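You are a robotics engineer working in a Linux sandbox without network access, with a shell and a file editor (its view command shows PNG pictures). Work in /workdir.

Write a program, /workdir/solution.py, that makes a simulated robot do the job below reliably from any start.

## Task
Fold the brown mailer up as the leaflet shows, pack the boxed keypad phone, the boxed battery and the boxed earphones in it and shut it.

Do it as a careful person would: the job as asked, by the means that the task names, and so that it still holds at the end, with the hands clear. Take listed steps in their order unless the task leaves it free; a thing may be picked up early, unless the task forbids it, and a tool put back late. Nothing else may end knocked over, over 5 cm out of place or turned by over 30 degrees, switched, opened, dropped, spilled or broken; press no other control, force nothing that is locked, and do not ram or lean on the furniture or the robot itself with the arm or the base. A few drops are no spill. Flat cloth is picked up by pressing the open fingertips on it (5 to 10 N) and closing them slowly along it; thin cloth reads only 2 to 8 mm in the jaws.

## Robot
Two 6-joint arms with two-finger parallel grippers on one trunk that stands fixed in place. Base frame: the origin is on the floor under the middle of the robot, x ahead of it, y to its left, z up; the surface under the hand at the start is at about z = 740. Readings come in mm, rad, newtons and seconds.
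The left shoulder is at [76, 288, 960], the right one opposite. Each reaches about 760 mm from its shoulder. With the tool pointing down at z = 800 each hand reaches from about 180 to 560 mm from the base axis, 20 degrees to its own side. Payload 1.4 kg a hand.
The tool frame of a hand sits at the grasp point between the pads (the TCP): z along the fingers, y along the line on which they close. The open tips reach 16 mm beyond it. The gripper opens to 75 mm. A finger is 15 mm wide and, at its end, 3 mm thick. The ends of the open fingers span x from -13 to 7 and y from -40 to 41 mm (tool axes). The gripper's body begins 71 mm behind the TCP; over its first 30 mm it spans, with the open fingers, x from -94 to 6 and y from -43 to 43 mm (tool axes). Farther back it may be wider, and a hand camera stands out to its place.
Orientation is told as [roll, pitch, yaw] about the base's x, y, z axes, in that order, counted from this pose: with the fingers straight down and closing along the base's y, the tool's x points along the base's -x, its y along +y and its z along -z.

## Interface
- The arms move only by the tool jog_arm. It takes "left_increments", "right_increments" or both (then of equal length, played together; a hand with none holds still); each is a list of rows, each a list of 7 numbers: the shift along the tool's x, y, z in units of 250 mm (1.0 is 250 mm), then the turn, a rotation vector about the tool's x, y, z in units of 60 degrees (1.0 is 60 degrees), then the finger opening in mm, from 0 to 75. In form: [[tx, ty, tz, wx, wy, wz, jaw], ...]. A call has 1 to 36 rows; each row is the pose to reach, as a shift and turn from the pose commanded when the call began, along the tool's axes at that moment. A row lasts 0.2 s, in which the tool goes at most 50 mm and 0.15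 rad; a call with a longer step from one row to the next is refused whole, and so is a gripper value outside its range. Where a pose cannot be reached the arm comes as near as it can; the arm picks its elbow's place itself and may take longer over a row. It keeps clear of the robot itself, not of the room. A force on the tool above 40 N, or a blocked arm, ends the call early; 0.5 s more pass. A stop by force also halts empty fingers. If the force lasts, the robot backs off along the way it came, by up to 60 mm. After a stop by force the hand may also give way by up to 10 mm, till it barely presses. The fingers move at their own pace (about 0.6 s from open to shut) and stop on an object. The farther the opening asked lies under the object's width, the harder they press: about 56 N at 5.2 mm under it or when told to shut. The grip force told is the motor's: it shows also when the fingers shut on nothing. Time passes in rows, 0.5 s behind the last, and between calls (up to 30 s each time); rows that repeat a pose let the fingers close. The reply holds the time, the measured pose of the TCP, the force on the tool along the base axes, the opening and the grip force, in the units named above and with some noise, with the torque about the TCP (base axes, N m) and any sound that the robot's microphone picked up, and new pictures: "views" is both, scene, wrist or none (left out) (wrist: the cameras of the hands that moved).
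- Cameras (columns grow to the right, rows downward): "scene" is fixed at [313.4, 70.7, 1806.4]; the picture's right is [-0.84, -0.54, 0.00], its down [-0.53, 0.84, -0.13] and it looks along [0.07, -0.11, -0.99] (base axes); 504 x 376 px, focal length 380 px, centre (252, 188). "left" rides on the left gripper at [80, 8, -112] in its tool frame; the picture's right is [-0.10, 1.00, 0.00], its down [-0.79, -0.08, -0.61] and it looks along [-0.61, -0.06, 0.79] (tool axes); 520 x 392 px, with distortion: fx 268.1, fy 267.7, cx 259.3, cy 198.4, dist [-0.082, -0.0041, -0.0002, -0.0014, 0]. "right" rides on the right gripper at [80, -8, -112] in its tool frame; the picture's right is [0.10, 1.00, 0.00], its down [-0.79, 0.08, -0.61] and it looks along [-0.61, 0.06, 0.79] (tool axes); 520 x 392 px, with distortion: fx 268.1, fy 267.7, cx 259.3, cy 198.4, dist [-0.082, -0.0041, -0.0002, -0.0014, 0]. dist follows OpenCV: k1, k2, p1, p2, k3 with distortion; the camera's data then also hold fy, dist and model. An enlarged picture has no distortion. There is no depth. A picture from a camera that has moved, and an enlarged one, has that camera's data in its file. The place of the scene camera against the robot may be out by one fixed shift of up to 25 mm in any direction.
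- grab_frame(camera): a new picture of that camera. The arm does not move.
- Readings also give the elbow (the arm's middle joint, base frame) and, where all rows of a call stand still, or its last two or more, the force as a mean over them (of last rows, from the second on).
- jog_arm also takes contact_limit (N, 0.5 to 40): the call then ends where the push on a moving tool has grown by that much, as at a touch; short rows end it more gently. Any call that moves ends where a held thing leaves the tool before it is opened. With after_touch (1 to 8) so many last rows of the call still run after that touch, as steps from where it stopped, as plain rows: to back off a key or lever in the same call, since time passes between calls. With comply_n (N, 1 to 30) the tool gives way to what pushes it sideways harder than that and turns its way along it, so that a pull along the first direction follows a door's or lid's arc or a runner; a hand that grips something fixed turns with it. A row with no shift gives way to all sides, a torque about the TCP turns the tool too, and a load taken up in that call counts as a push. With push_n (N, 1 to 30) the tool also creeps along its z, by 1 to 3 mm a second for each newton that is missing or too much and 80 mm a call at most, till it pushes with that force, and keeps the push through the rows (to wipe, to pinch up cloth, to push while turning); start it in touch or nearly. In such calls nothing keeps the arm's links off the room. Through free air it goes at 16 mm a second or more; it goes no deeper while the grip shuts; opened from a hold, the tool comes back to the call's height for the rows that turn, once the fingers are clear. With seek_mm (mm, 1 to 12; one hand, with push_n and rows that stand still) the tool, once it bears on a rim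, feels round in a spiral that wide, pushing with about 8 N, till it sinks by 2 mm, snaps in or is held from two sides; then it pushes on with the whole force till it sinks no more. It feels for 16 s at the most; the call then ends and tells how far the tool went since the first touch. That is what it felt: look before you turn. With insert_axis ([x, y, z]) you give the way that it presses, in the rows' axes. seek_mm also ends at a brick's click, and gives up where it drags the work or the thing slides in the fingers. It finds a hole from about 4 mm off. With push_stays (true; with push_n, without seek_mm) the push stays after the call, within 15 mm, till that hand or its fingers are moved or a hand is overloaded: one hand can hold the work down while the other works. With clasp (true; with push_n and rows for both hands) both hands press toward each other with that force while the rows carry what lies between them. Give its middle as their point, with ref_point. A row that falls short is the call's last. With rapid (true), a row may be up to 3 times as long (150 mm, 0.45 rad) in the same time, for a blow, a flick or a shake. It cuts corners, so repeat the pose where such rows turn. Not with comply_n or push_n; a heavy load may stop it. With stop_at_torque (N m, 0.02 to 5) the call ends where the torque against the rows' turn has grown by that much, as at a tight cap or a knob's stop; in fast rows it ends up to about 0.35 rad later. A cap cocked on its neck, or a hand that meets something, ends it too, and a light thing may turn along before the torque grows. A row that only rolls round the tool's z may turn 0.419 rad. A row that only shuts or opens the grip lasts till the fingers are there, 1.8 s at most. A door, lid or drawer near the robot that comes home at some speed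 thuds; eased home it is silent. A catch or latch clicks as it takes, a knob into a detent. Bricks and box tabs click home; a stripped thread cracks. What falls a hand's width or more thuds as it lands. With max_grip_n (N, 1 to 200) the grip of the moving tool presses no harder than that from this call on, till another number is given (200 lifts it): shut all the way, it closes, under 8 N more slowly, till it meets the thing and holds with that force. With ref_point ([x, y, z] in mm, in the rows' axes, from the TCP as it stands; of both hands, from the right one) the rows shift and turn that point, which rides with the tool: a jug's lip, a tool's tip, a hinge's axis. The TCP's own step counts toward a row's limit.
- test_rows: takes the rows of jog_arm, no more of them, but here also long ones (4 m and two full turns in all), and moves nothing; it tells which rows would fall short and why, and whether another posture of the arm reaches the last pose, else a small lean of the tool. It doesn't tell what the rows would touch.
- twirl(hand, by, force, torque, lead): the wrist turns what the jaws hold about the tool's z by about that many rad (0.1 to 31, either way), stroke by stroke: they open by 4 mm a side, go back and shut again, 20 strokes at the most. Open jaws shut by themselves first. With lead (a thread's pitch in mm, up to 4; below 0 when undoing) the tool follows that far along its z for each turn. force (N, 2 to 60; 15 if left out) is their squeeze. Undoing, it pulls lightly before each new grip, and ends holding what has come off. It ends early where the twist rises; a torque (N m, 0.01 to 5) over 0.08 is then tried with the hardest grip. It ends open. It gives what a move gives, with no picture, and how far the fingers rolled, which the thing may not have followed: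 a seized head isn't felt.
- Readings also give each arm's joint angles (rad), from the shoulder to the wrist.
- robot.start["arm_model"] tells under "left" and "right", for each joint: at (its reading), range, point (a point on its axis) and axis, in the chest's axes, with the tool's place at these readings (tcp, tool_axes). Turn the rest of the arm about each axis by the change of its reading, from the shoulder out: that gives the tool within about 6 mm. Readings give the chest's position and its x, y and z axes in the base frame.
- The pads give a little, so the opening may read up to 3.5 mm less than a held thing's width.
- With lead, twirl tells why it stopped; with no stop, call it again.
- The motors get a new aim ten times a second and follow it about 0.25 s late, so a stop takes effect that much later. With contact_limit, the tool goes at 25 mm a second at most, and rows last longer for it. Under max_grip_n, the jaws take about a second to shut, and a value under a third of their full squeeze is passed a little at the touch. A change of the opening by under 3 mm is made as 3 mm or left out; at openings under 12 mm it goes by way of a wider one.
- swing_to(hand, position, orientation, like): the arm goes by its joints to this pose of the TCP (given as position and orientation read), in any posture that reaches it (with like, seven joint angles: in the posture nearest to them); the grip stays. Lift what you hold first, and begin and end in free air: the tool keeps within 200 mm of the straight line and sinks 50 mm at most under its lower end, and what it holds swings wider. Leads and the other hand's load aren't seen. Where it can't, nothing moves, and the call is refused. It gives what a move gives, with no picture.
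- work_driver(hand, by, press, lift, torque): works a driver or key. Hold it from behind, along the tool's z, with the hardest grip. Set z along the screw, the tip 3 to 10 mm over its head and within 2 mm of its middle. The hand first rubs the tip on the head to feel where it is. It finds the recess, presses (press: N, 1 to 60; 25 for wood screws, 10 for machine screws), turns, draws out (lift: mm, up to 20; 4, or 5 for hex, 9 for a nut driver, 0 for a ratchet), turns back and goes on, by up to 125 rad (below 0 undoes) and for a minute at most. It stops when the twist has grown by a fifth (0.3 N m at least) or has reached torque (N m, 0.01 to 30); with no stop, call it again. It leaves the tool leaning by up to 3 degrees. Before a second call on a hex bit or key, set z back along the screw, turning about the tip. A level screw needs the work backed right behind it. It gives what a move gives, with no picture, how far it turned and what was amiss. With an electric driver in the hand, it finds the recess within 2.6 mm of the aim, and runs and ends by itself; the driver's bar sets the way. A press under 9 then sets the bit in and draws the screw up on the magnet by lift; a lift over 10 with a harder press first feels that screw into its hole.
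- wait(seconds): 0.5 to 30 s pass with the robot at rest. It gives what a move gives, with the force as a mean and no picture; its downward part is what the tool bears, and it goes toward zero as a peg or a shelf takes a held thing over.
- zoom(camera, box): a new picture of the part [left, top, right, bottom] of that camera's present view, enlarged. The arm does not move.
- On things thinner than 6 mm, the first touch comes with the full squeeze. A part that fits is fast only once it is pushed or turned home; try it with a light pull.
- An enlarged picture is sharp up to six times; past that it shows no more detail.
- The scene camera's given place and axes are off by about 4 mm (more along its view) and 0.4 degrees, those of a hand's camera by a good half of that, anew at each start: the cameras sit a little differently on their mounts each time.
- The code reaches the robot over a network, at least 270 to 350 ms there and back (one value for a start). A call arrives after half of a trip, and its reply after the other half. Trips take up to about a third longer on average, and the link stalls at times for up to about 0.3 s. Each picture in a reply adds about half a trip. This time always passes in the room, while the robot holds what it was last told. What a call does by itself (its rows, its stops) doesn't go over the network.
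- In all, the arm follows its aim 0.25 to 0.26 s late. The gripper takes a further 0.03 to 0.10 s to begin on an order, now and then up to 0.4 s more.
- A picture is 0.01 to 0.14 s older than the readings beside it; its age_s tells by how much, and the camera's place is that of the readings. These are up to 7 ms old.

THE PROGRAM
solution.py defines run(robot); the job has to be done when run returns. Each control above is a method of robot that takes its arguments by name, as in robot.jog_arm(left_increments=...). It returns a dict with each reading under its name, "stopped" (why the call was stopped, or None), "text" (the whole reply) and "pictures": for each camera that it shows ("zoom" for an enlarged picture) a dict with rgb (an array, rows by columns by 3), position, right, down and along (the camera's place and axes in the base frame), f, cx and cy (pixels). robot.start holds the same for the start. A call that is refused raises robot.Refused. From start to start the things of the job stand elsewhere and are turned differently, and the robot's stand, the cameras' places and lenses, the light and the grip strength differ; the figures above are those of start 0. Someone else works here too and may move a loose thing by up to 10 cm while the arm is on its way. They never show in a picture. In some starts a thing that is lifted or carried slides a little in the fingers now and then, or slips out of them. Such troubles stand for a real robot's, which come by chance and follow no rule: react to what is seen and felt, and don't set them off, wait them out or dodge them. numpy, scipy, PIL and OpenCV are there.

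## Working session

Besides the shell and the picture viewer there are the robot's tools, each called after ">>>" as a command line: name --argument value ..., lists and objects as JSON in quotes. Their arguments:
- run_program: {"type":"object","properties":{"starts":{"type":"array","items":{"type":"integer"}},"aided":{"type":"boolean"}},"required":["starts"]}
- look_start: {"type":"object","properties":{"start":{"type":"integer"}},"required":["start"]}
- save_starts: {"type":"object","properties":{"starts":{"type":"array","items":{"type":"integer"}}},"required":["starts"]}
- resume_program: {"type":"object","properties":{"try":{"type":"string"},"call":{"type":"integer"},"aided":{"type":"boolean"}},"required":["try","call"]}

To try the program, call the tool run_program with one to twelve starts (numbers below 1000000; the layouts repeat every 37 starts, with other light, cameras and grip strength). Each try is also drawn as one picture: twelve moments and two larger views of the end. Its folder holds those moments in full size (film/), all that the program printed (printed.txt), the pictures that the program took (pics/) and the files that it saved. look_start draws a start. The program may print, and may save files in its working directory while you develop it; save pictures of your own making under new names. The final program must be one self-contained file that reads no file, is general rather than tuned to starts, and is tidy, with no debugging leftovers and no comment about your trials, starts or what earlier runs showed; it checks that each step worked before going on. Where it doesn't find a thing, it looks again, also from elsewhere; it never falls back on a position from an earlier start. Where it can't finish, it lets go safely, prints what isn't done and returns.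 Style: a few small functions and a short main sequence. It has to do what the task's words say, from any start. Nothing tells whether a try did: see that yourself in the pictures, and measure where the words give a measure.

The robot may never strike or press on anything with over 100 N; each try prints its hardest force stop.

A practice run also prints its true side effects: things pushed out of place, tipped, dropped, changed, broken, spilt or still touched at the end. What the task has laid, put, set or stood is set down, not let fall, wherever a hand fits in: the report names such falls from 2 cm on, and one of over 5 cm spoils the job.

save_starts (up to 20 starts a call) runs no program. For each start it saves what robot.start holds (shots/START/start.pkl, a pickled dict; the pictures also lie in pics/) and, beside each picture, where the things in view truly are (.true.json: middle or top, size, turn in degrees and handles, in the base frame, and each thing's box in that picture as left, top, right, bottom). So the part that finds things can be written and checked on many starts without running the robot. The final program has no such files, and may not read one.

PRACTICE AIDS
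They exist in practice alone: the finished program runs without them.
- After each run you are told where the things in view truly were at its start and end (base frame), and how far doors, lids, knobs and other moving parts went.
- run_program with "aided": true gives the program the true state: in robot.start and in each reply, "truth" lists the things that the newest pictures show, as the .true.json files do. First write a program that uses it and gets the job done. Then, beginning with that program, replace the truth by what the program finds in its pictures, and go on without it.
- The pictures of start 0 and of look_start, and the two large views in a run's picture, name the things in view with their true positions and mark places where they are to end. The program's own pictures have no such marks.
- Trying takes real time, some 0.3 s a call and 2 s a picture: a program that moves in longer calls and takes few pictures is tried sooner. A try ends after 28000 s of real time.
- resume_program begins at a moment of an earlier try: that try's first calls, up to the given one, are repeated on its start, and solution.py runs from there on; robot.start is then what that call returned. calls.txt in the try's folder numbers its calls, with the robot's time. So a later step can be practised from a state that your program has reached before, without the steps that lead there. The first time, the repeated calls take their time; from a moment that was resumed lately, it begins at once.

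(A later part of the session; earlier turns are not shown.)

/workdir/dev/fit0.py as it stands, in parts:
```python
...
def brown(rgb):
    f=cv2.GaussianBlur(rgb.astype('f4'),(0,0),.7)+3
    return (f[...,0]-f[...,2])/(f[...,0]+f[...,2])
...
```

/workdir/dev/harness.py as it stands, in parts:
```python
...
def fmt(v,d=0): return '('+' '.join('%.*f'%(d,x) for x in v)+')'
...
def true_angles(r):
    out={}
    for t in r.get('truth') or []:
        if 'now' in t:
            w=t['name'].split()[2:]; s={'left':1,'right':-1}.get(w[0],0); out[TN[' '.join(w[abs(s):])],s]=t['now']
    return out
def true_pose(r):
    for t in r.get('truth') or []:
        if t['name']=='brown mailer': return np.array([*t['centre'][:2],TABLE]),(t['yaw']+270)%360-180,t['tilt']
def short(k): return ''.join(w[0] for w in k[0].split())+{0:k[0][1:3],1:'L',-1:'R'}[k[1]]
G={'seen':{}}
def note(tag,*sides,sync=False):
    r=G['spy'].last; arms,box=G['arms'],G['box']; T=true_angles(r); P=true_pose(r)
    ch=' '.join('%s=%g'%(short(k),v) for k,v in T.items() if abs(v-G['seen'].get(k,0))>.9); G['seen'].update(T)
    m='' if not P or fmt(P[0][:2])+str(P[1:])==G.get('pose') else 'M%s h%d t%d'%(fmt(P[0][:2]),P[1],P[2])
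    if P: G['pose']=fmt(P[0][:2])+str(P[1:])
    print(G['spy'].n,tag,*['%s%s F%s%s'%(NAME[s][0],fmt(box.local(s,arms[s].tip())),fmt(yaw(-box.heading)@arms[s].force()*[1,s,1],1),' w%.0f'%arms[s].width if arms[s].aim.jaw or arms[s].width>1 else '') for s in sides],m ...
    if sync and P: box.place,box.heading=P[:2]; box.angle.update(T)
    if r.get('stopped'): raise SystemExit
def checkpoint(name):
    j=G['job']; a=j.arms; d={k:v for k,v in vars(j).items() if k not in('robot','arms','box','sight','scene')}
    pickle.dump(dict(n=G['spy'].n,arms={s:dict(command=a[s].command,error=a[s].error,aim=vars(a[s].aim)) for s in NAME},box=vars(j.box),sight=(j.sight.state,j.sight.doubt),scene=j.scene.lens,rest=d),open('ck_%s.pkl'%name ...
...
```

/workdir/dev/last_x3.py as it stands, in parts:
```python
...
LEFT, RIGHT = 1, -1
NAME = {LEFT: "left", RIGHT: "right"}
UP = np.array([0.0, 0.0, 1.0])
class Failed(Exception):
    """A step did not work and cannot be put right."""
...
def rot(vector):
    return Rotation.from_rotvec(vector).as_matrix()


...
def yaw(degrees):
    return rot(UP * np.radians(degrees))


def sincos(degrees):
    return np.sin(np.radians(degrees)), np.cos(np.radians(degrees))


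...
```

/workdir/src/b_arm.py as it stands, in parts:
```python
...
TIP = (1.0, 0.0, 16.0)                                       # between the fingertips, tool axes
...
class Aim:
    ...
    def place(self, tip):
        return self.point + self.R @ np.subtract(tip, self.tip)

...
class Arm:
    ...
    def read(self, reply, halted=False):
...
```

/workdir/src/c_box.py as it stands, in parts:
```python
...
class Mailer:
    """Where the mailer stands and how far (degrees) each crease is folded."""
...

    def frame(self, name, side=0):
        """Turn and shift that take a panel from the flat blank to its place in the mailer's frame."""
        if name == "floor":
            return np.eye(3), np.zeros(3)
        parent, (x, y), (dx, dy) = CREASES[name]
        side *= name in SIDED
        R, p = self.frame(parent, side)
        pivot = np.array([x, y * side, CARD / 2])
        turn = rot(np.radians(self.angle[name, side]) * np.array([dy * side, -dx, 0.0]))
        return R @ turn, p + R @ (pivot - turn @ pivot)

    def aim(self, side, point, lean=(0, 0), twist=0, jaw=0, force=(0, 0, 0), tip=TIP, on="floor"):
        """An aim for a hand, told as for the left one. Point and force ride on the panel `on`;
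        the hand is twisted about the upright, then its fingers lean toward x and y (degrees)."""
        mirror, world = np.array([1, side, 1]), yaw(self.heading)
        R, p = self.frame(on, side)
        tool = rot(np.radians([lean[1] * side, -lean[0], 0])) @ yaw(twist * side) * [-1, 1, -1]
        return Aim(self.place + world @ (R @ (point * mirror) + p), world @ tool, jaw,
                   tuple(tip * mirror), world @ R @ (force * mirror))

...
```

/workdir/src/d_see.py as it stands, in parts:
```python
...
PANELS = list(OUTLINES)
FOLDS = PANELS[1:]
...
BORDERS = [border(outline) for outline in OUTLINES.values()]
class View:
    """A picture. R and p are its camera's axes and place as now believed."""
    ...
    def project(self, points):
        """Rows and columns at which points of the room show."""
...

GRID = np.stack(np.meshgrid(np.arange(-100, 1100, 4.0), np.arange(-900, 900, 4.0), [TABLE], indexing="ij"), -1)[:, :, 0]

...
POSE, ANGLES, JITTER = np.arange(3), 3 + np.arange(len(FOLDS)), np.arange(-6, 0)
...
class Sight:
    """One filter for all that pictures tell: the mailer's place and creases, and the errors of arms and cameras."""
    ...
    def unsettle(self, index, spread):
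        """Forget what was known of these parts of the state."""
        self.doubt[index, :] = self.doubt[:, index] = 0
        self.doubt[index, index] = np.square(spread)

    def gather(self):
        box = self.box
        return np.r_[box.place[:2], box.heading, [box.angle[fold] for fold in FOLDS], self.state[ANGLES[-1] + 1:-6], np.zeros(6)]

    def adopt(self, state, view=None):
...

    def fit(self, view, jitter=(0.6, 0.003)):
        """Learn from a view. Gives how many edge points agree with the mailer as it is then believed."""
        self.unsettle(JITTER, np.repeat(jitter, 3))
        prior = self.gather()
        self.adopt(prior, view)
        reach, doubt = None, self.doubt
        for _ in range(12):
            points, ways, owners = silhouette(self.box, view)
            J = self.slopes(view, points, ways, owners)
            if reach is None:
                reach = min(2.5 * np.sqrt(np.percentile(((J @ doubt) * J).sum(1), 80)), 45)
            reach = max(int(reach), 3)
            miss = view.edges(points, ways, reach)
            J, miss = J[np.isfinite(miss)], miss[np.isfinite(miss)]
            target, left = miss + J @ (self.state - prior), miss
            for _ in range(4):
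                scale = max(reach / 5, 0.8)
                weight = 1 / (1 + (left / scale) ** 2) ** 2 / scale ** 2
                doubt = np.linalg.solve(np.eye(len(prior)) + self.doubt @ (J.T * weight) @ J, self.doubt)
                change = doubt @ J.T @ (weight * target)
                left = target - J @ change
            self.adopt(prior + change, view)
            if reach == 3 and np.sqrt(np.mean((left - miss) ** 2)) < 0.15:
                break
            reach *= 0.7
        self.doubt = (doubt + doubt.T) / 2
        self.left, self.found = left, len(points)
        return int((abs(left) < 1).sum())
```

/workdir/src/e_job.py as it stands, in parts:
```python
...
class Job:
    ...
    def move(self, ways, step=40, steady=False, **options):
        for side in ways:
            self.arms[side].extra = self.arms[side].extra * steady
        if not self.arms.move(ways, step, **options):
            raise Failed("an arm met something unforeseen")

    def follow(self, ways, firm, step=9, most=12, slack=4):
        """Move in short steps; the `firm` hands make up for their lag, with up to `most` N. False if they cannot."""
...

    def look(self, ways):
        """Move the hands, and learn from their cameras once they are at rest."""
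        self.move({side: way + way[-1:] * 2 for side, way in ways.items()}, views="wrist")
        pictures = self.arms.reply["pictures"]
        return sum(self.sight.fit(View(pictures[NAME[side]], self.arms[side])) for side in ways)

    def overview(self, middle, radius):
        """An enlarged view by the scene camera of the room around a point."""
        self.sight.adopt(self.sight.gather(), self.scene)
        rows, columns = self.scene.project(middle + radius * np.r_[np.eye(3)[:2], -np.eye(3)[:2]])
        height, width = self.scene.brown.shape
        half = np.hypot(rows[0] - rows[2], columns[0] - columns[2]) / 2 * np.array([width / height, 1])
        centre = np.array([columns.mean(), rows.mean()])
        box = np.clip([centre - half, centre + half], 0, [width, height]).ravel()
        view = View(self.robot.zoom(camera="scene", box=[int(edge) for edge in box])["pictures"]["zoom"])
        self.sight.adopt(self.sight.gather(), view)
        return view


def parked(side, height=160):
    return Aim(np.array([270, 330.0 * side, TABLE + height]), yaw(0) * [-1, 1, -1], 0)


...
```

```bash
cd /workdir && python - <<'E'
s=open('src/c_box.py').read()
s=s.replace('''    def frame(self, name, side=0):''','''    def folded(self, angles):
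        """The mailer as it would be with some creases at other angles."""
        other = Mailer(*self.place[:2], self.heading)
        other.angle = {**self.angle, **angles}
        return other

    def frame(self, name, side=0):''')
s=s.replace("tip=TIP, on=\"floor\"):\n        \"\"\"An aim","tip=TIP, on=\"floor\", roll=0):\n        \"\"\"An aim")
s=s.replace('''the hand is twisted about the upright, then its fingers lean toward x and y (degrees)."""''','''the hand is twisted about the upright, its fingers lean toward x and y, and it rolls about y (degrees)."""''')
s=s.replace('''        tool = rot(np.radians([lean[1] * side, -lean[0], 0])) @ yaw(twist * side) * [-1, 1, -1]
''','''        tool = rot(np.radians([0, roll, 0])) @ rot(np.radians([lean[1] * side, -lean[0], 0])) @ yaw(twist * side) * [-1, 1, -1]
''')
open('src/c_box.py','w').write(s)
s=open('src/d_see.py').read()
s=s.replace('''GRID = np''','''def agreement(box, view):
    """How much card, less table, a view shows where the mailer would be."""
    mask = np.zeros(view.brown.shape, np.uint8)
    for panel, (flat, _) in zip(PANELS, BORDERS):
        R, p = box.frame(*panel)
        rows, columns = view.project((flat[::2] @ R.T + p) @ yaw(box.heading).T + box.place)
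        cv2.fillPoly(mask, [np.int32(np.clip(np.c_[columns, rows], -2000, 2000))], 1)
    return np.clip((view.warmth[mask > 0] - 0.15) / 0.3, -1, 1).sum()


GRID = np''')
s=s.replace('''    def fit(self, view,''','''    def search(self, views, folds):
        """Learn from views after the mailer may have shifted and these creases may stand anywhere in their ranges."""
        self.unsettle(POSE, [4, 4, 2.5])
        self.unsettle(ANGLES[[FOLDS.index(fold) for fold in folds]], 5)
        state, doubt = self.gather(), self.doubt.copy()
        for view in views:
            self.adopt(state, view)
        for _ in range(2):
            for fold, (low, high) in folds.items():
                self.box.angle[fold] = max(np.arange(low, high + 1, 3.0), key=lambda angle: sum(
                    agreement(self.box.folded({fold: angle}), view) for view in views))
            self.doubt = doubt.copy()
            self.state[ANGLES[-1] + 1:] = state[ANGLES[-1] + 1:]
            seen = sum(self.fit(view) for view in views)
        return seen

    def fit(self, view,''')
open('src/d_see.py','w').write(s)
s=open('src/e_job.py').read()
a=s.index("    def look("); b=s.index("    def overview(")
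s=s[:a]+'''    def views(self, ways):
        """Move the hands and take their cameras' pictures once they are at rest."""
        self.move({side: way + way[-1:] * 2 for side, way in ways.items()}, views="wrist")
        return [View(self.arms.reply["pictures"][NAME[side]], self.arms[side]) for side in ways]

    def look(self, ways):
        return sum(map(self.sight.fit, self.views(ways)))

    def measure(self, ways, folds):
        """Find the mailer, and the angles of these creases within their ranges, from the ends of the ways."""
        if self.sight.search(self.views(ways), folds) < 40:
            raise Failed("the mailer is not where it was")

'''+s[b:]
open('src/e_job.py','w').write(s)
s=open('dev/harness.py').read()
s=s.replace("def checkpoint(","""_search=Sight.search
def _s2(self,views,folds):
    n=_search(self,views,folds); T=true_angles(G['spy'].last); b=self.box; P=true_pose(G['spy'].last)
    print(G['spy'].n,' see',n,fmt(b.place[:2],1),'%.1f'%b.heading,'/%s %d'%(fmt(P[0][:2]),P[1]) if P else '',' '.join('%s=%.1f/%s'%(short(f),b.angle[f],T.get(f)) for f in folds)); return n
Sight.search=_s2
def checkpoint(""")
open('dev/harness.py','w').write(s)
s=open('dry').read()
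s=s.replace("    def overview(","    def measure(s,ways,folds): s.move(ways); s.box.angle.update({f:EXPECT(s,f,r) for f,r in folds.items()}); s.arms.state=dict(s.box.angle)\n    def overview(")
s=s.replace("class DrySight","PEAK={}\ndef EXPECT(s,f,r):\n    pk=max([a[2][f] for a in s.arms.all]); return max(np.interp(pk,[0,8,14,37,64,125,160,172],[0,0,3,14,26,66,86,92]),0) if pk>s.box.angle[f] else s.box.angle[f]\nclass DrySight")
open('dry','w').write(s)
E
cat > src/f_fold.py <<'E'


# ---------------------------------------------------------------- folding

BACK, FRONT, LID, TUCK = ("back", 0), ("front", 0), ("lid", 0), ("tuck", 0)
EDGE = (4, 0, 16)                                            # the shut tips at their straight edge


def slant(lean, twist):
    """Lean and twist of a hand that comes in from its side, leaning along the line on which it closes."""
    s, c = sincos(twist)
    return (lean * s, -lean * c), twist


def hold(job, side, spot, lean, twist, force, height=30):
    """Aims that set the shut fingers down on the card and press."""
    return [job.box.aim(side, (*spot, z), lean, twist, 0, np.multiply(force, share))
            for z, share in ((height, 0), (14, 0), (5, 0.1), (5, 1))]


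def rise(job, side, height=30):
    """Aims that ease a hand's pressure and lift it straight up."""
    aim = job.arms[side].aim
    return [replace(aim, point=aim.point + z * UP, force=np.zeros(3)) for z in (3, height)]


def aside(job, side, height=130):
    return job.box.aim(side, (-50, 220, height), (10, -20), 10)


def scrape(job, side, flap, x, edge, peak, push=8):
    """Lift a flat flap by the friction of one pad on its cut edge."""
    def pad(angle, out=0, push=0, lift=0, z=0.5):
        box = job.box.folded({(flap, side): angle})
        return box.aim(side, (x, edge + out, z), (0, -8), 0, 56, (0, -push, lift), (1, 28, 16), flap)
    job.move({side: [pad(0, 8, z=50), pad(0, 8, z=8)]}, 25)
    job.move({side: [pad(0, 8, 0, -1), pad(0, 8, 0, -3), pad(0, 8, 0, -3), pad(0, 3, 1, -2), pad(0, 0, 2, -2)]
              + [pad(0, 0, push, lift) for lift in np.arange(-2, 1.1, 0.5)]}, 4)
    job.move({side: [pad(angle, 0, push, 1) for angle in np.linspace(5, peak, 5)]}, 3)
    job.move({side: [pad(peak, 0, 1, 1), pad(peak - 5, 12), pad(peak / 2, 25)]}, 10)


def loosen_ear(job, wall):
    """Bend a wall's left ear off the table, so that a finger fits under it."""
    end, ear = (1 if wall == BACK else -1), (wall[0] + " ear", LEFT)
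    for _ in range(4):
        if job.box.angle[ear] > 8:
            return
        job.move({RIGHT: hold(job, RIGHT, (15 * end + 15, 48), (10, -20), -90, (0, -3, -17))}, 25)
        scrape(job, LEFT, ear[0], 83 * end, 149.5, 48)
        job.measure({LEFT: [job.box.aim(LEFT, (70 * end - 10, 190, 70), (5, -35), 10, 75)]}, {ear: (0, 45)})
        job.move({RIGHT: rise(job, RIGHT)})
    raise Failed("an ear does not come off the table")


def pry(job, wall):
    """Wedge the lower one of the open fingers under the ear and raise the wall on it."""
    end, ear = (1 if wall == BACK else -1), (wall[0] + " ear", LEFT)
    def finger(angle, r, y, z, lean=66, twist=35, push=0, lift=0, roll=0):
        box = job.box.folded({wall: angle})
        return box.aim(LEFT, ((59 + r) * end, y, z), *slant(lean, twist), 75, (0, -push, lift), (3, 37.5, 16), wall[0], -roll)
    job.move({LEFT: [finger(0, 25, 175, 30, 50, 20), finger(0, 25, 170, 20), finger(0, 25, 160, 6)],
              RIGHT: hold(job, RIGHT, (20 * end - 10, 15), (15, -25), -90, (2 * end, -3, -18))}, 25)
    job.move({LEFT: [finger(0, 30, 145, 3, lift=-0.5), finger(0, 45, 120, 4, push=1),
                     finger(0, 53, 103, 3, push=2, lift=-0.5), finger(0, 53, 100, 3, push=4)]}, 6)
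    job.move({LEFT: [finger(3, 53, 98, 2, push=4, lift=5)]}, 3); note('3', LEFT)
    way = [(10, 94, 0, 66, 35, 0), (20, 91, -2, 68, 30, 8), (40, 90, -3, 72, 20, 20), (64, 90, -3, 74, 12, 33)]
    job.follow({LEFT: [finger(angle, 53, y, z, lean, twist, 3, 5, roll) for angle, y, z, lean, twist, roll in way]}, [LEFT], most=9); note('pried', LEFT)
    job.move({LEFT: [finger(50, 53, 90, -4, 72, 12, 0, 1, 25), finger(33, 53, 92, -6, 72, 15, roll=15),
                     finger(33, 40, 170, 0, 72, 15, roll=15)]}, 12)
    job.measure({LEFT: [job.box.aim(LEFT, (70, 200, 60), (10, -50), 10, 75), job.box.aim(LEFT, (40, 170, 130), (20, -25), 10)],},
                {wall: (0, 60), ear: (0, 90)})
    job.move({RIGHT: rise(job, RIGHT)})


def push_lid(job, peak, holds):
    """Bend the back wall forward by pushing the lid's left wing, and let it spring back."""
    def finger(angle, y=108, off=0, push=0):
        lean, twist, z = (np.interp(angle, [30, 55, 75, 95, 115, 130, 160], values) for values in (
            [77, 76, 72, 66, 58, 50, 32], [15, 8, 0, -6, -8, -6, 0], [-24, -14, -8, -4, -3, -3, -3]))
        return job.box.folded({BACK: angle}).aim(LEFT, (184, y, z - off), *slant(lean, twist), 0, (-push / 4, 0, push), EDGE, "back")
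    rest = job.box.angle[BACK]
    job.move({LEFT: [finger(rest, 200, -15), finger(rest, 175, 8)], RIGHT: holds(0)}, 25)
    job.move({LEFT: [finger(rest, 108, 8), finger(rest + 10, push=0.5)]}, 12)
    angles = np.linspace(rest + 25, peak, 5)
    done = job.follow({LEFT: [finger(angle, push=2) for angle in angles], RIGHT: [holds(angle)[-1] for angle in angles]},
                      [LEFT], step=18, most=5, slack=6); note('peak', LEFT, RIGHT)
    rest = 0.54 * peak - 4
    back = np.linspace(peak, rest, 5)[1:]
    job.move({LEFT: [finger(angle, push=2 * (angle - rest) / (peak - rest)) for angle in back] + [finger(rest, off=8), finger(rest, 190, 8)],
              RIGHT: [holds(angle)[-1] for angle in back]}, 20)
    job.measure({LEFT: [job.box.aim(LEFT, (40, 210, 150), (10, -45), 10), job.box.aim(LEFT, (-30, 190, 170), (20, -35), 25)]}, {BACK: (15, 110)})
    job.move({RIGHT: rise(job, RIGHT)})


def raise_back(job):
    """Stand the back wall up. Card springs back by half, so it is bent nearly flat onto the floor."""
    def on_floor(angle):
        lean, force = (np.interp(angle, [55, 75, 95, 120], values) for values in ([18, 28, 38, 47], [16, 14, 11, 9]))
        return hold(job, RIGHT, (-30, 22), (lean, -10), -90, (2.3, 0, -force))
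    def on_flap(_):
        return hold(job, RIGHT, (10, 157), (5, -28), 0, (1, -3, -16))
    box = job.box
    for _ in range(8):
        if box.angle[BACK] < 18:
            loosen_ear(job, BACK)
            pry(job, BACK)
        elif box.angle[BACK] < 55:
            push_lid(job, 122, on_floor)
            checkpoint('half')
        elif box.angle[BACK] < 80:
            push_lid(job, 162, on_flap)
        else:
            return
    raise Failed("the back wall does not stay up")
E
cat > dev/x8.py <<'E'
def main(job):
    raise_back(job); checkpoint('back')
def PRE(job): job.move({s:[parked(s)] for s in NAME})
RESUME=('023_start30','placed')
E
sed -i 's/^exec(compile(open(.\/workdir\/dev\/%s.py/import builtins,dry as _d; _d.checkpoint=checkpoint\n&/' dry; ./dry x8 at=400,-11,0
```

```text
pry:64 l.fing-beL=-11@3 l.tip-beL=-11@3
pry:66 l.tip-beL=-12@0 l.fing-beL=-12@0
pry:68 l.tip-bac=-3@0 l.tip-beL=-15@1 l.fing-beL=-15@1
pry:69 l.tip-beL=-2@0 l.fing-beL=-2@0
push_lid:83 l.body-table=-1@1
push_lid:84 l.body-table=-1@0 l.fing-wL=1@1
push_lid:86 l.fing-wL=-42@4 l.tip-wL=-22@2
push_lid:90 l.fing-wL=-22@0
push_lid:84 l.fing-wL=-0@1
push_lid:86 l.fing-wL=-45@2 l.tip-wL=-24@2 l.body-wL=-21@4 l.arm-wL=4@4
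push_lid:90 l m0.07[5:q4] dq0.02 l.fing-wL=-46@0 l.body-wL=-15@0 l.arm-wL=4@0 l.tip-wL=-21@3
rows 281 aims 92
```

```bash
cd /workdir && ls && wc -l src/*.py dev/*.py && cat mk dry && cat src/a_kin.py src/b_arm.py src/c_box.py
```

```text
__pycache__
dev
dry
mk
pics
runs
shots
solution.py
src
start0
    83 src/a_kin.py
   122 src/b_arm.py
    68 src/c_box.py
   243 src/d_see.py
   158 src/e_job.py
   115 src/f_fold.py
    14 dev/an1.py
    18 dev/an2.py
    17 dev/an3.py
    12 dev/an4.py
    11 dev/an5.py
    39 dev/armfit.py
    20 dev/armfit2.py
    97 dev/clear.py
    50 dev/dry.py
    26 dev/e1.py
    28 dev/e10.py
    20 dev/e2.py
    24 dev/e3.py
    22 dev/e4.py
    29 dev/e5.py
    35 dev/e6.py
    38 dev/e6b.py
    17 dev/e7.py
    37 dev/e8.py
    40 dev/e9.py
    62 dev/fit0.py
    16 dev/geo.py
    57 dev/harness.py
    30 dev/kin.py
   680 dev/last_x3.py
    64 dev/lib0.py
    40 dev/lib1.py
    52 dev/lib2.py
    11 dev/mont.py
    15 dev/o1.py
     9 dev/rect.py
     7 dev/runner.py
    16 dev/t_kin.py
    13 dev/tops.py
    18 dev/tops2.py
    29 dev/v1.py
    16 dev/v2.py
    26 dev/v3.py
    16 dev/v4.py
    10 dev/v5.py
    12 dev/v6.py
    46 dev/x1.py
    22 dev/x2.py
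    17 dev/x3.py
    12 dev/x4.py
    29 dev/x5.py
    24 dev/x6.py
    34 dev/x7.py
     4 dev/x8.py
  2770 total
#!/bin/bash
# ./mk x1 : build solution.py from an experiment
cd /workdir; cat src/*.py dev/harness.py dev/$1.py dev/runner.py > solution.py; python -m py_compile solution.py
#!/usr/bin/env python
import sys; sys.path.insert(0,'/workdir/dev')
from dry import *
checkpoint=lambda n:None
true_angles=lambda r:{}
import builtins,dry as _d; _d.checkpoint=checkpoint
exec(compile(open('/workdir/dev/%s.py'%sys.argv[1]).read(),'x','exec'))
o=dict(a.split('=') for a in sys.argv[2:])
box=Mailer(*eval(o.get('at','440,18,-3.9')))
box.angle.update(globals().get('ASSUME',{}))
arms=DryArms(box)
PEAK={}
def EXPECT(s,f,r):
    pk=max([a[2][f] for a in s.arms.all]); return max(np.interp(pk,[0,8,14,37,64,125,160,172],[0,0,3,14,26,66,86,92]),0) if pk>s.box.angle[f] else s.box.angle[f]
class DrySight:
    def __getattr__(s,k): return lambda *a,**k:300
class DryJob(Job):
    def __init__(s): s.arms=arms; s.box=box; s.sight=DrySight(); s.scene=None
    def look(s,ways): s.move(ways); return 500
    def move(s,ways,step=40,**k): s.arms.move(ways,step)
    def follow(s,ways,*a,**k): s.arms.move(ways,9); return True
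    def measure(s,ways,folds): s.move(ways); s.box.angle.update({f:EXPECT(s,f,r) for f,r in folds.items()}); s.arms.state=dict(s.box.angle)
    def overview(s,*a): return None
    def inside(s,P): return P[...,0]-float(o.get('edge',200))
job=DryJob()
if 'PRE' in globals(): PRE(job)
globals()[o.get('f','main')](job)
print('rows',arms.rowcount,'aims',len(arms.all))
if 'show' in o: arms.show(eval(o['show']+','),**({'views':eval(o['views'])} if 'views' in o else {}),scale=float(o.get('scale',.8)))
"""Fold a flat mailer into a box, pack three boxed goods in it and shut it."""
from dataclasses import dataclass, replace

import cv2
import numpy as np
from scipy.ndimage import map_coordinates
from scipy.spatial.transform import Rotation

TABLE = 740.0
LEFT, RIGHT = 1, -1
NAME = {LEFT: "left", RIGHT: "right"}
UP = np.array([0.0, 0.0, 1.0])


class Failed(Exception):
    """A step did not work and cannot be put right."""


def unit(v):
    return np.asarray(v, float) / np.linalg.norm(v)


def rot(vector):
    return Rotation.from_rotvec(vector).as_matrix()


def rotvec(matrix):
    return Rotation.from_matrix(matrix).as_rotvec()


def yaw(degrees):
    return rot(UP * np.radians(degrees))


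def sincos(degrees):
    return np.sin(np.radians(degrees)), np.cos(np.radians(degrees))


def axes(aim, lens):
    """Tool axes: fingers along `aim`, the hand's camera on the side of `lens`."""
    z = unit(aim)
    y = unit(np.cross(z, lens))
    return np.c_[np.cross(y, z), y, z]


# ---------------------------------------------------------------- arm kinematics

LOW = np.array([-2.583, -1.536, 0.035, -1.536, 0.035, -2.059])
HIGH = np.array([3.019, 2.059, 3.054, 1.536, 3.107, 2.059])
STIFFNESS = np.array([80, 80, 80, 10, 10, 10]) * 1e3        # N mm per rad


def forward(side, q):
    """Tool place, tool axes, and a point on and the direction of each joint's axis."""
    points = np.array([[60, 300, 919], [80, 300, 960], [80, 300, 1224], [20, 300, 1469],
                       [20, 300, 1543], [20, 300, 1543], [64, 133.7, 1543]]) * [1, side, 1]
    hinges = np.array([[0, 0, -side], [0, 1, 0], [0, 1, 0], [0, 1, 0], [-side, 0, 0], [0, 1, 0.0]])
    R, p = np.eye(3), np.zeros(3)
    for i, turn in enumerate(rot(hinges * q[:, None])):
        place = R @ points[i] + p
        hinges[i] = R @ hinges[i]
        R = R @ turn
        p, points[i] = place - R @ points[i], place
    return R @ points[6] + p, R @ [[1, 0, 0], [0, 0, -side], [0, side, 0]], points[:6], hinges


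def inverse(side, p, R):
    """Joint angles for a tool pose, and how far (rad) they stay from the arm's limits."""
    wrist = p - R @ [44, 0, 166.3] - [60, 300 * side, 960]
    bearing = np.arctan2(wrist[1], wrist[0])
    x, _, z = (rot(-bearing * UP) @ R).T
    pitch = (np.arctan2(z[0], z[2]) + 0.5) % (2 * np.pi) - 0.5
    q5 = np.arccos(np.clip(-side * z[1], -1, 1))
    x = rot([side * q5, 0, 0]) @ rot([0, -pitch, 0]) @ x
    out = np.hypot(*wrist[:2]) - 20 - 74 * np.sin(pitch)
    rise = wrist[2] - 74 * np.cos(pitch)
    stretch = (out ** 2 + rise ** 2 - 264 ** 2 - 252.24 ** 2) / (2 * 264 * 252.24)
    bend = np.arccos(np.clip(stretch, -1, 1))
    q2 = np.arctan2(out, rise) - np.arctan2(252.24 * np.sin(bend), 264 + 252.24 * np.cos(bend))
    q3 = bend + np.arctan2(60, 245)
    q = np.array([-side * bearing, q2, q3, pitch - q2 - q3, q5, np.arctan2(-x[2], x[0])])
    return q, min(*(q - LOW), *(HIGH - q), 2 * (0.97 - stretch))


# ---------------------------------------------------------------- moving the arms

TIP = (1.0, 0.0, 16.0)                                       # between the fingertips, tool axes


@dataclass
class Aim:
    """The tool's point `tip` is at `point` and presses there with `force`."""
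    point: np.ndarray
    R: np.ndarray
    jaw: float
    tip: tuple = TIP
    force: np.ndarray = (0.0, 0.0, 0.0)

    def place(self, tip):
        return self.point + self.R @ np.subtract(tip, self.tip)

    def toward(self, other, share):
        start = self.place(other.tip)
        return replace(other, point=start + share * (other.point - start),
                       R=rot(share * rotvec(other.R @ self.R.T)) @ self.R,
                       force=self.force + share * np.subtract(other.force, self.force))


class Arm:
    """One arm. `error` holds its joints' offsets (6), a shift (3) and its camera's seat (6)."""

    def __init__(self, side, reply):
        self.side, self.name, self.error = side, NAME[side], np.zeros(15)
        self.aim, self.extra = None, np.zeros(3)
        self.read(reply, True)

    def read(self, reply, halted=False):
        R = Rotation.from_euler("xyz", reply[self.name + "_orientation"]).as_matrix() * [-1, 1, -1]
        pose = np.array(reply[self.name + "_position"], float), R
        self.q = inverse(self.side, *pose)[0]
        self.width = reply[self.name + "_grip_width"]
        if halted:
            self.command = pose
            p, R = self.pose()
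            self.aim = Aim(p + R @ TIP, R, self.aim.jaw if self.aim else 75)

    def pose(self):
        p, R, _, _ = forward(self.side, self.q + self.error[:6])
        return p + self.error[6:9], R

    def tip(self):
        p, R = self.pose()
        return p + R @ self.aim.tip

    def force(self):
        """What the tip presses with, from how far the soft joints lag their command."""
        p, R, points, hinges = forward(self.side, self.q + self.error[:6])
        weight = 1 / np.array([350, 600, 600, 80, 60, 60])
        levers = np.cross(hinges, p + R @ self.aim.tip - points)
        torque = STIFFNESS * (inverse(self.side, *self.command)[0] - self.q)
        return np.linalg.lstsq(levers * weight[:, None], torque * weight, rcond=None)[0]

    def force_for(self, shift):
        """The force that would shift the tip by this much."""
        p, R, points, hinges = forward(self.side, self.q + self.error[:6])
        levers = np.cross(hinges, p + R @ self.aim.tip - points)
        return np.linalg.solve(levers.T / STIFFNESS @ levers, shift)

    def joints_for(self, aim):
        """The joint command under which the soft arm settles at the aim."""
        q, _ = inverse(self.side, aim.place((0, 0, 0)) - self.error[6:9], aim.R)
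        p, R, points, hinges = forward(self.side, q)
        q = q - self.error[:6] + np.cross(hinges, p + R @ aim.tip - points) @ aim.force / STIFFNESS
        return np.clip(q, LOW + 0.01, HIGH - 0.01)


def gap(a, b, shift, turn):
    """How many steps of the given sizes lie between two poses."""
    return int(np.ceil(max(np.linalg.norm(a[0] - b[0]) / shift, np.linalg.norm(rotvec(a[1] @ b[1].T)) / turn, 1)))


class Arms:
    def __init__(self, robot):
        self.robot, self.reply = robot, robot.start
        self.arm = {side: Arm(side, robot.start) for side in NAME}

    def __getitem__(self, side):
        return self.arm[side]

    def rows(self, ways, step):
        """Tool poses and jaw widths, row by row; the n-th aims of both hands are reached together."""
        rows = {side: [(*self[side].command, 0)] for side in ways}
        for n in range(max(map(len, ways.values()))):
            legs = {side: (self[side].aim, way[min(n, len(way) - 1)]) for side, way in ways.items()}
            parts = max(max(gap((a.place(b.tip), a.R), (b.point, b.R), step, 0.125),
                            int(np.ceil(np.linalg.norm(np.subtract(a.force, b.force)) / 2.5))) for a, b in legs.values())
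            for share in np.arange(1, parts + 1) / parts:
                ends = {side: forward(side, self[side].joints_for(a.toward(b, share)))[:2] for side, (a, b) in legs.items()}
                count = max(gap(rows[side][-1], ends[side], 48, 0.145) for side in ways)
                for side, (p, R) in ends.items():
                    p0, R0, _ = rows[side][-1]
                    rows[side] += [(p0 + (p - p0) * k, rot(rotvec(R @ R0.T) * k) @ R0, legs[side][1].jaw)
                                   for k in np.arange(1, count + 1) / count]
            for side in ways:
                self[side].aim = legs[side][1]
        return {side: path[1:] for side, path in rows.items()}

    def move(self, ways, step=40, views="none", **options):
        """Move the hands through lists of aims, `step` mm a row. False if the move was stopped."""
        rows = self.rows(ways, step)
        count = len(rows[next(iter(rows))])
        for first in range(0, count, 36):
            for side, path in rows.items():
                (p0, R0), part = self[side].command, path[first:first + 36]
                options[NAME[side] + "_increments"] = [
                    np.r_[R0.T @ (p - p0) / 250, rotvec(R0.T @ R) / np.radians(60), jaw].tolist() for p, R, jaw in part]
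                self[side].command = part[-1][:2]
            self.reply = self.robot.jog_arm(views=views if first + 36 >= count else "none", **options)
            halted = bool(self.reply["stopped"]) or "out of reach" in self.reply["text"]
            for side in NAME:
                self[side].read(self.reply, halted and side in ways)
            if halted:
                return False
        return True



# ---------------------------------------------------------------- the mailer
# Its frame: origin under the middle of the floor, x toward the lid, y to the left.
# A panel is (name, side); its points are given as they lie in the flat blank, for the left side.

CARD = 3.0
CREASES = {                                 # name: (parent, a point of the crease, way to the free edge)
    "front": ("floor", (-59, 0), (-1, 0)), "back": ("floor", (59, 0), (1, 0)),
    "lid": ("back", (122.1, 0), (1, 0)), "tuck": ("lid", (236.6, 0), (1, 0)),
    "front ear": ("front", (0, 95), (0, 1)), "back ear": ("back", (0, 95), (0, 1)),
    "outer": ("floor", (0, 98.2), (0, 1)), "rim": ("outer", (0, 161.3), (0, 1)),
    "inner": ("rim", (0, 168.1), (0, 1)), "wing": ("lid", (0, 87), (0, 1))}
MIDDLE = {                                  # left halves of the outlines
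    "floor": [(-59, 98.2), (59, 98.2)],
    "front": [(-111, 0.1), (-114, 8), (-122, 11), (-122, 95), (-59, 95)],
    "back": [(59, 95), (122.1, 95)],
    "lid": [(122.1, 87.8), (236.6, 87.8)],
    "tuck": [(236.6, 82.3), (272, 82.3), (283, 79), (290, 73), (293, 64)]}
SIDED = {
    "front ear": [(-62, 95), (-119.5, 95), (-119, 122.7), (-104, 149.5), (-62, 149.5)],
    "back ear": [(62, 95), (62, 149.5), (104, 149.5), (119, 122.7), (119.5, 95)],
    "outer": [(-60.5, 98.2), (-60.5, 161.3), (60.5, 161.3), (60.5, 98.2)],
    "rim": [(-56.4, 161.3), (-56.4, 168.1), (56.4, 168.1), (56.4, 161.3)],
    "inner": [(-56.2, 168.1), (-53.5, 229), (-43, 229), (-41, 231), (-21, 231), (-19, 229),
              (19, 229), (21, 231), (41, 231), (43, 229), (53.5, 229), (56.2, 168.1)],
    "wing": [(123, 87), (125, 95), (131, 106), (145, 122.3), (158.5, 132.3), (172.6, 140.7), (211, 140.7), (229.7, 87)]}
OUTLINES = {(name, 0): np.array(half + [(x, -y) for x, y in half[::-1]]) for name, half in MIDDLE.items()}
OUTLINES.update({(name, side): np.array(points)[::side] * [1, side] for name, points in SIDED.items() for side in NAME})


class Mailer:
    """Where the mailer stands and how far (degrees) each crease is folded."""

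    def __init__(self, x, y, heading):
        self.place, self.heading = np.array([x, y, TABLE]), heading
        self.angle = {panel: 0.0 for panel in OUTLINES if panel[0] != "floor"}

    def folded(self, angles):
        """The mailer as it would be with some creases at other angles."""
        other = Mailer(*self.place[:2], self.heading)
        other.angle = {**self.angle, **angles}
        return other

    def frame(self, name, side=0):
        """Turn and shift that take a panel from the flat blank to its place in the mailer's frame."""
        if name == "floor":
            return np.eye(3), np.zeros(3)
        parent, (x, y), (dx, dy) = CREASES[name]
        side *= name in SIDED
        R, p = self.frame(parent, side)
        pivot = np.array([x, y * side, CARD / 2])
        turn = rot(np.radians(self.angle[name, side]) * np.array([dy * side, -dx, 0.0]))
        return R @ turn, p + R @ (pivot - turn @ pivot)

    def aim(self, side, point, lean=(0, 0), twist=0, jaw=0, force=(0, 0, 0), tip=TIP, on="floor", roll=0):
        """An aim for a hand, told as for the left one. Point and force ride on the panel `on`;
        the hand is twisted about the upright, its fingers lean toward x and y, and it rolls about y (degrees)."""
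        mirror, world = np.array([1, side, 1]), yaw(self.heading)
        R, p = self.frame(on, side)
        tool = rot(np.radians([0, roll, 0])) @ rot(np.radians([lean[1] * side, -lean[0], 0])) @ yaw(twist * side) * [-1, 1, -1]
        return Aim(self.place + world @ (R @ (point * mirror) + p), world @ tool, jaw,
                   tuple(tip * mirror), world @ R @ (force * mirror))

    def local(self, side, point, on="floor"):
        """A point of the room in the terms of `aim`."""
        R, p = self.frame(on, side)
        return R.T @ (yaw(-self.heading) @ (point - self.place) - p) * [1, side, 1]
```

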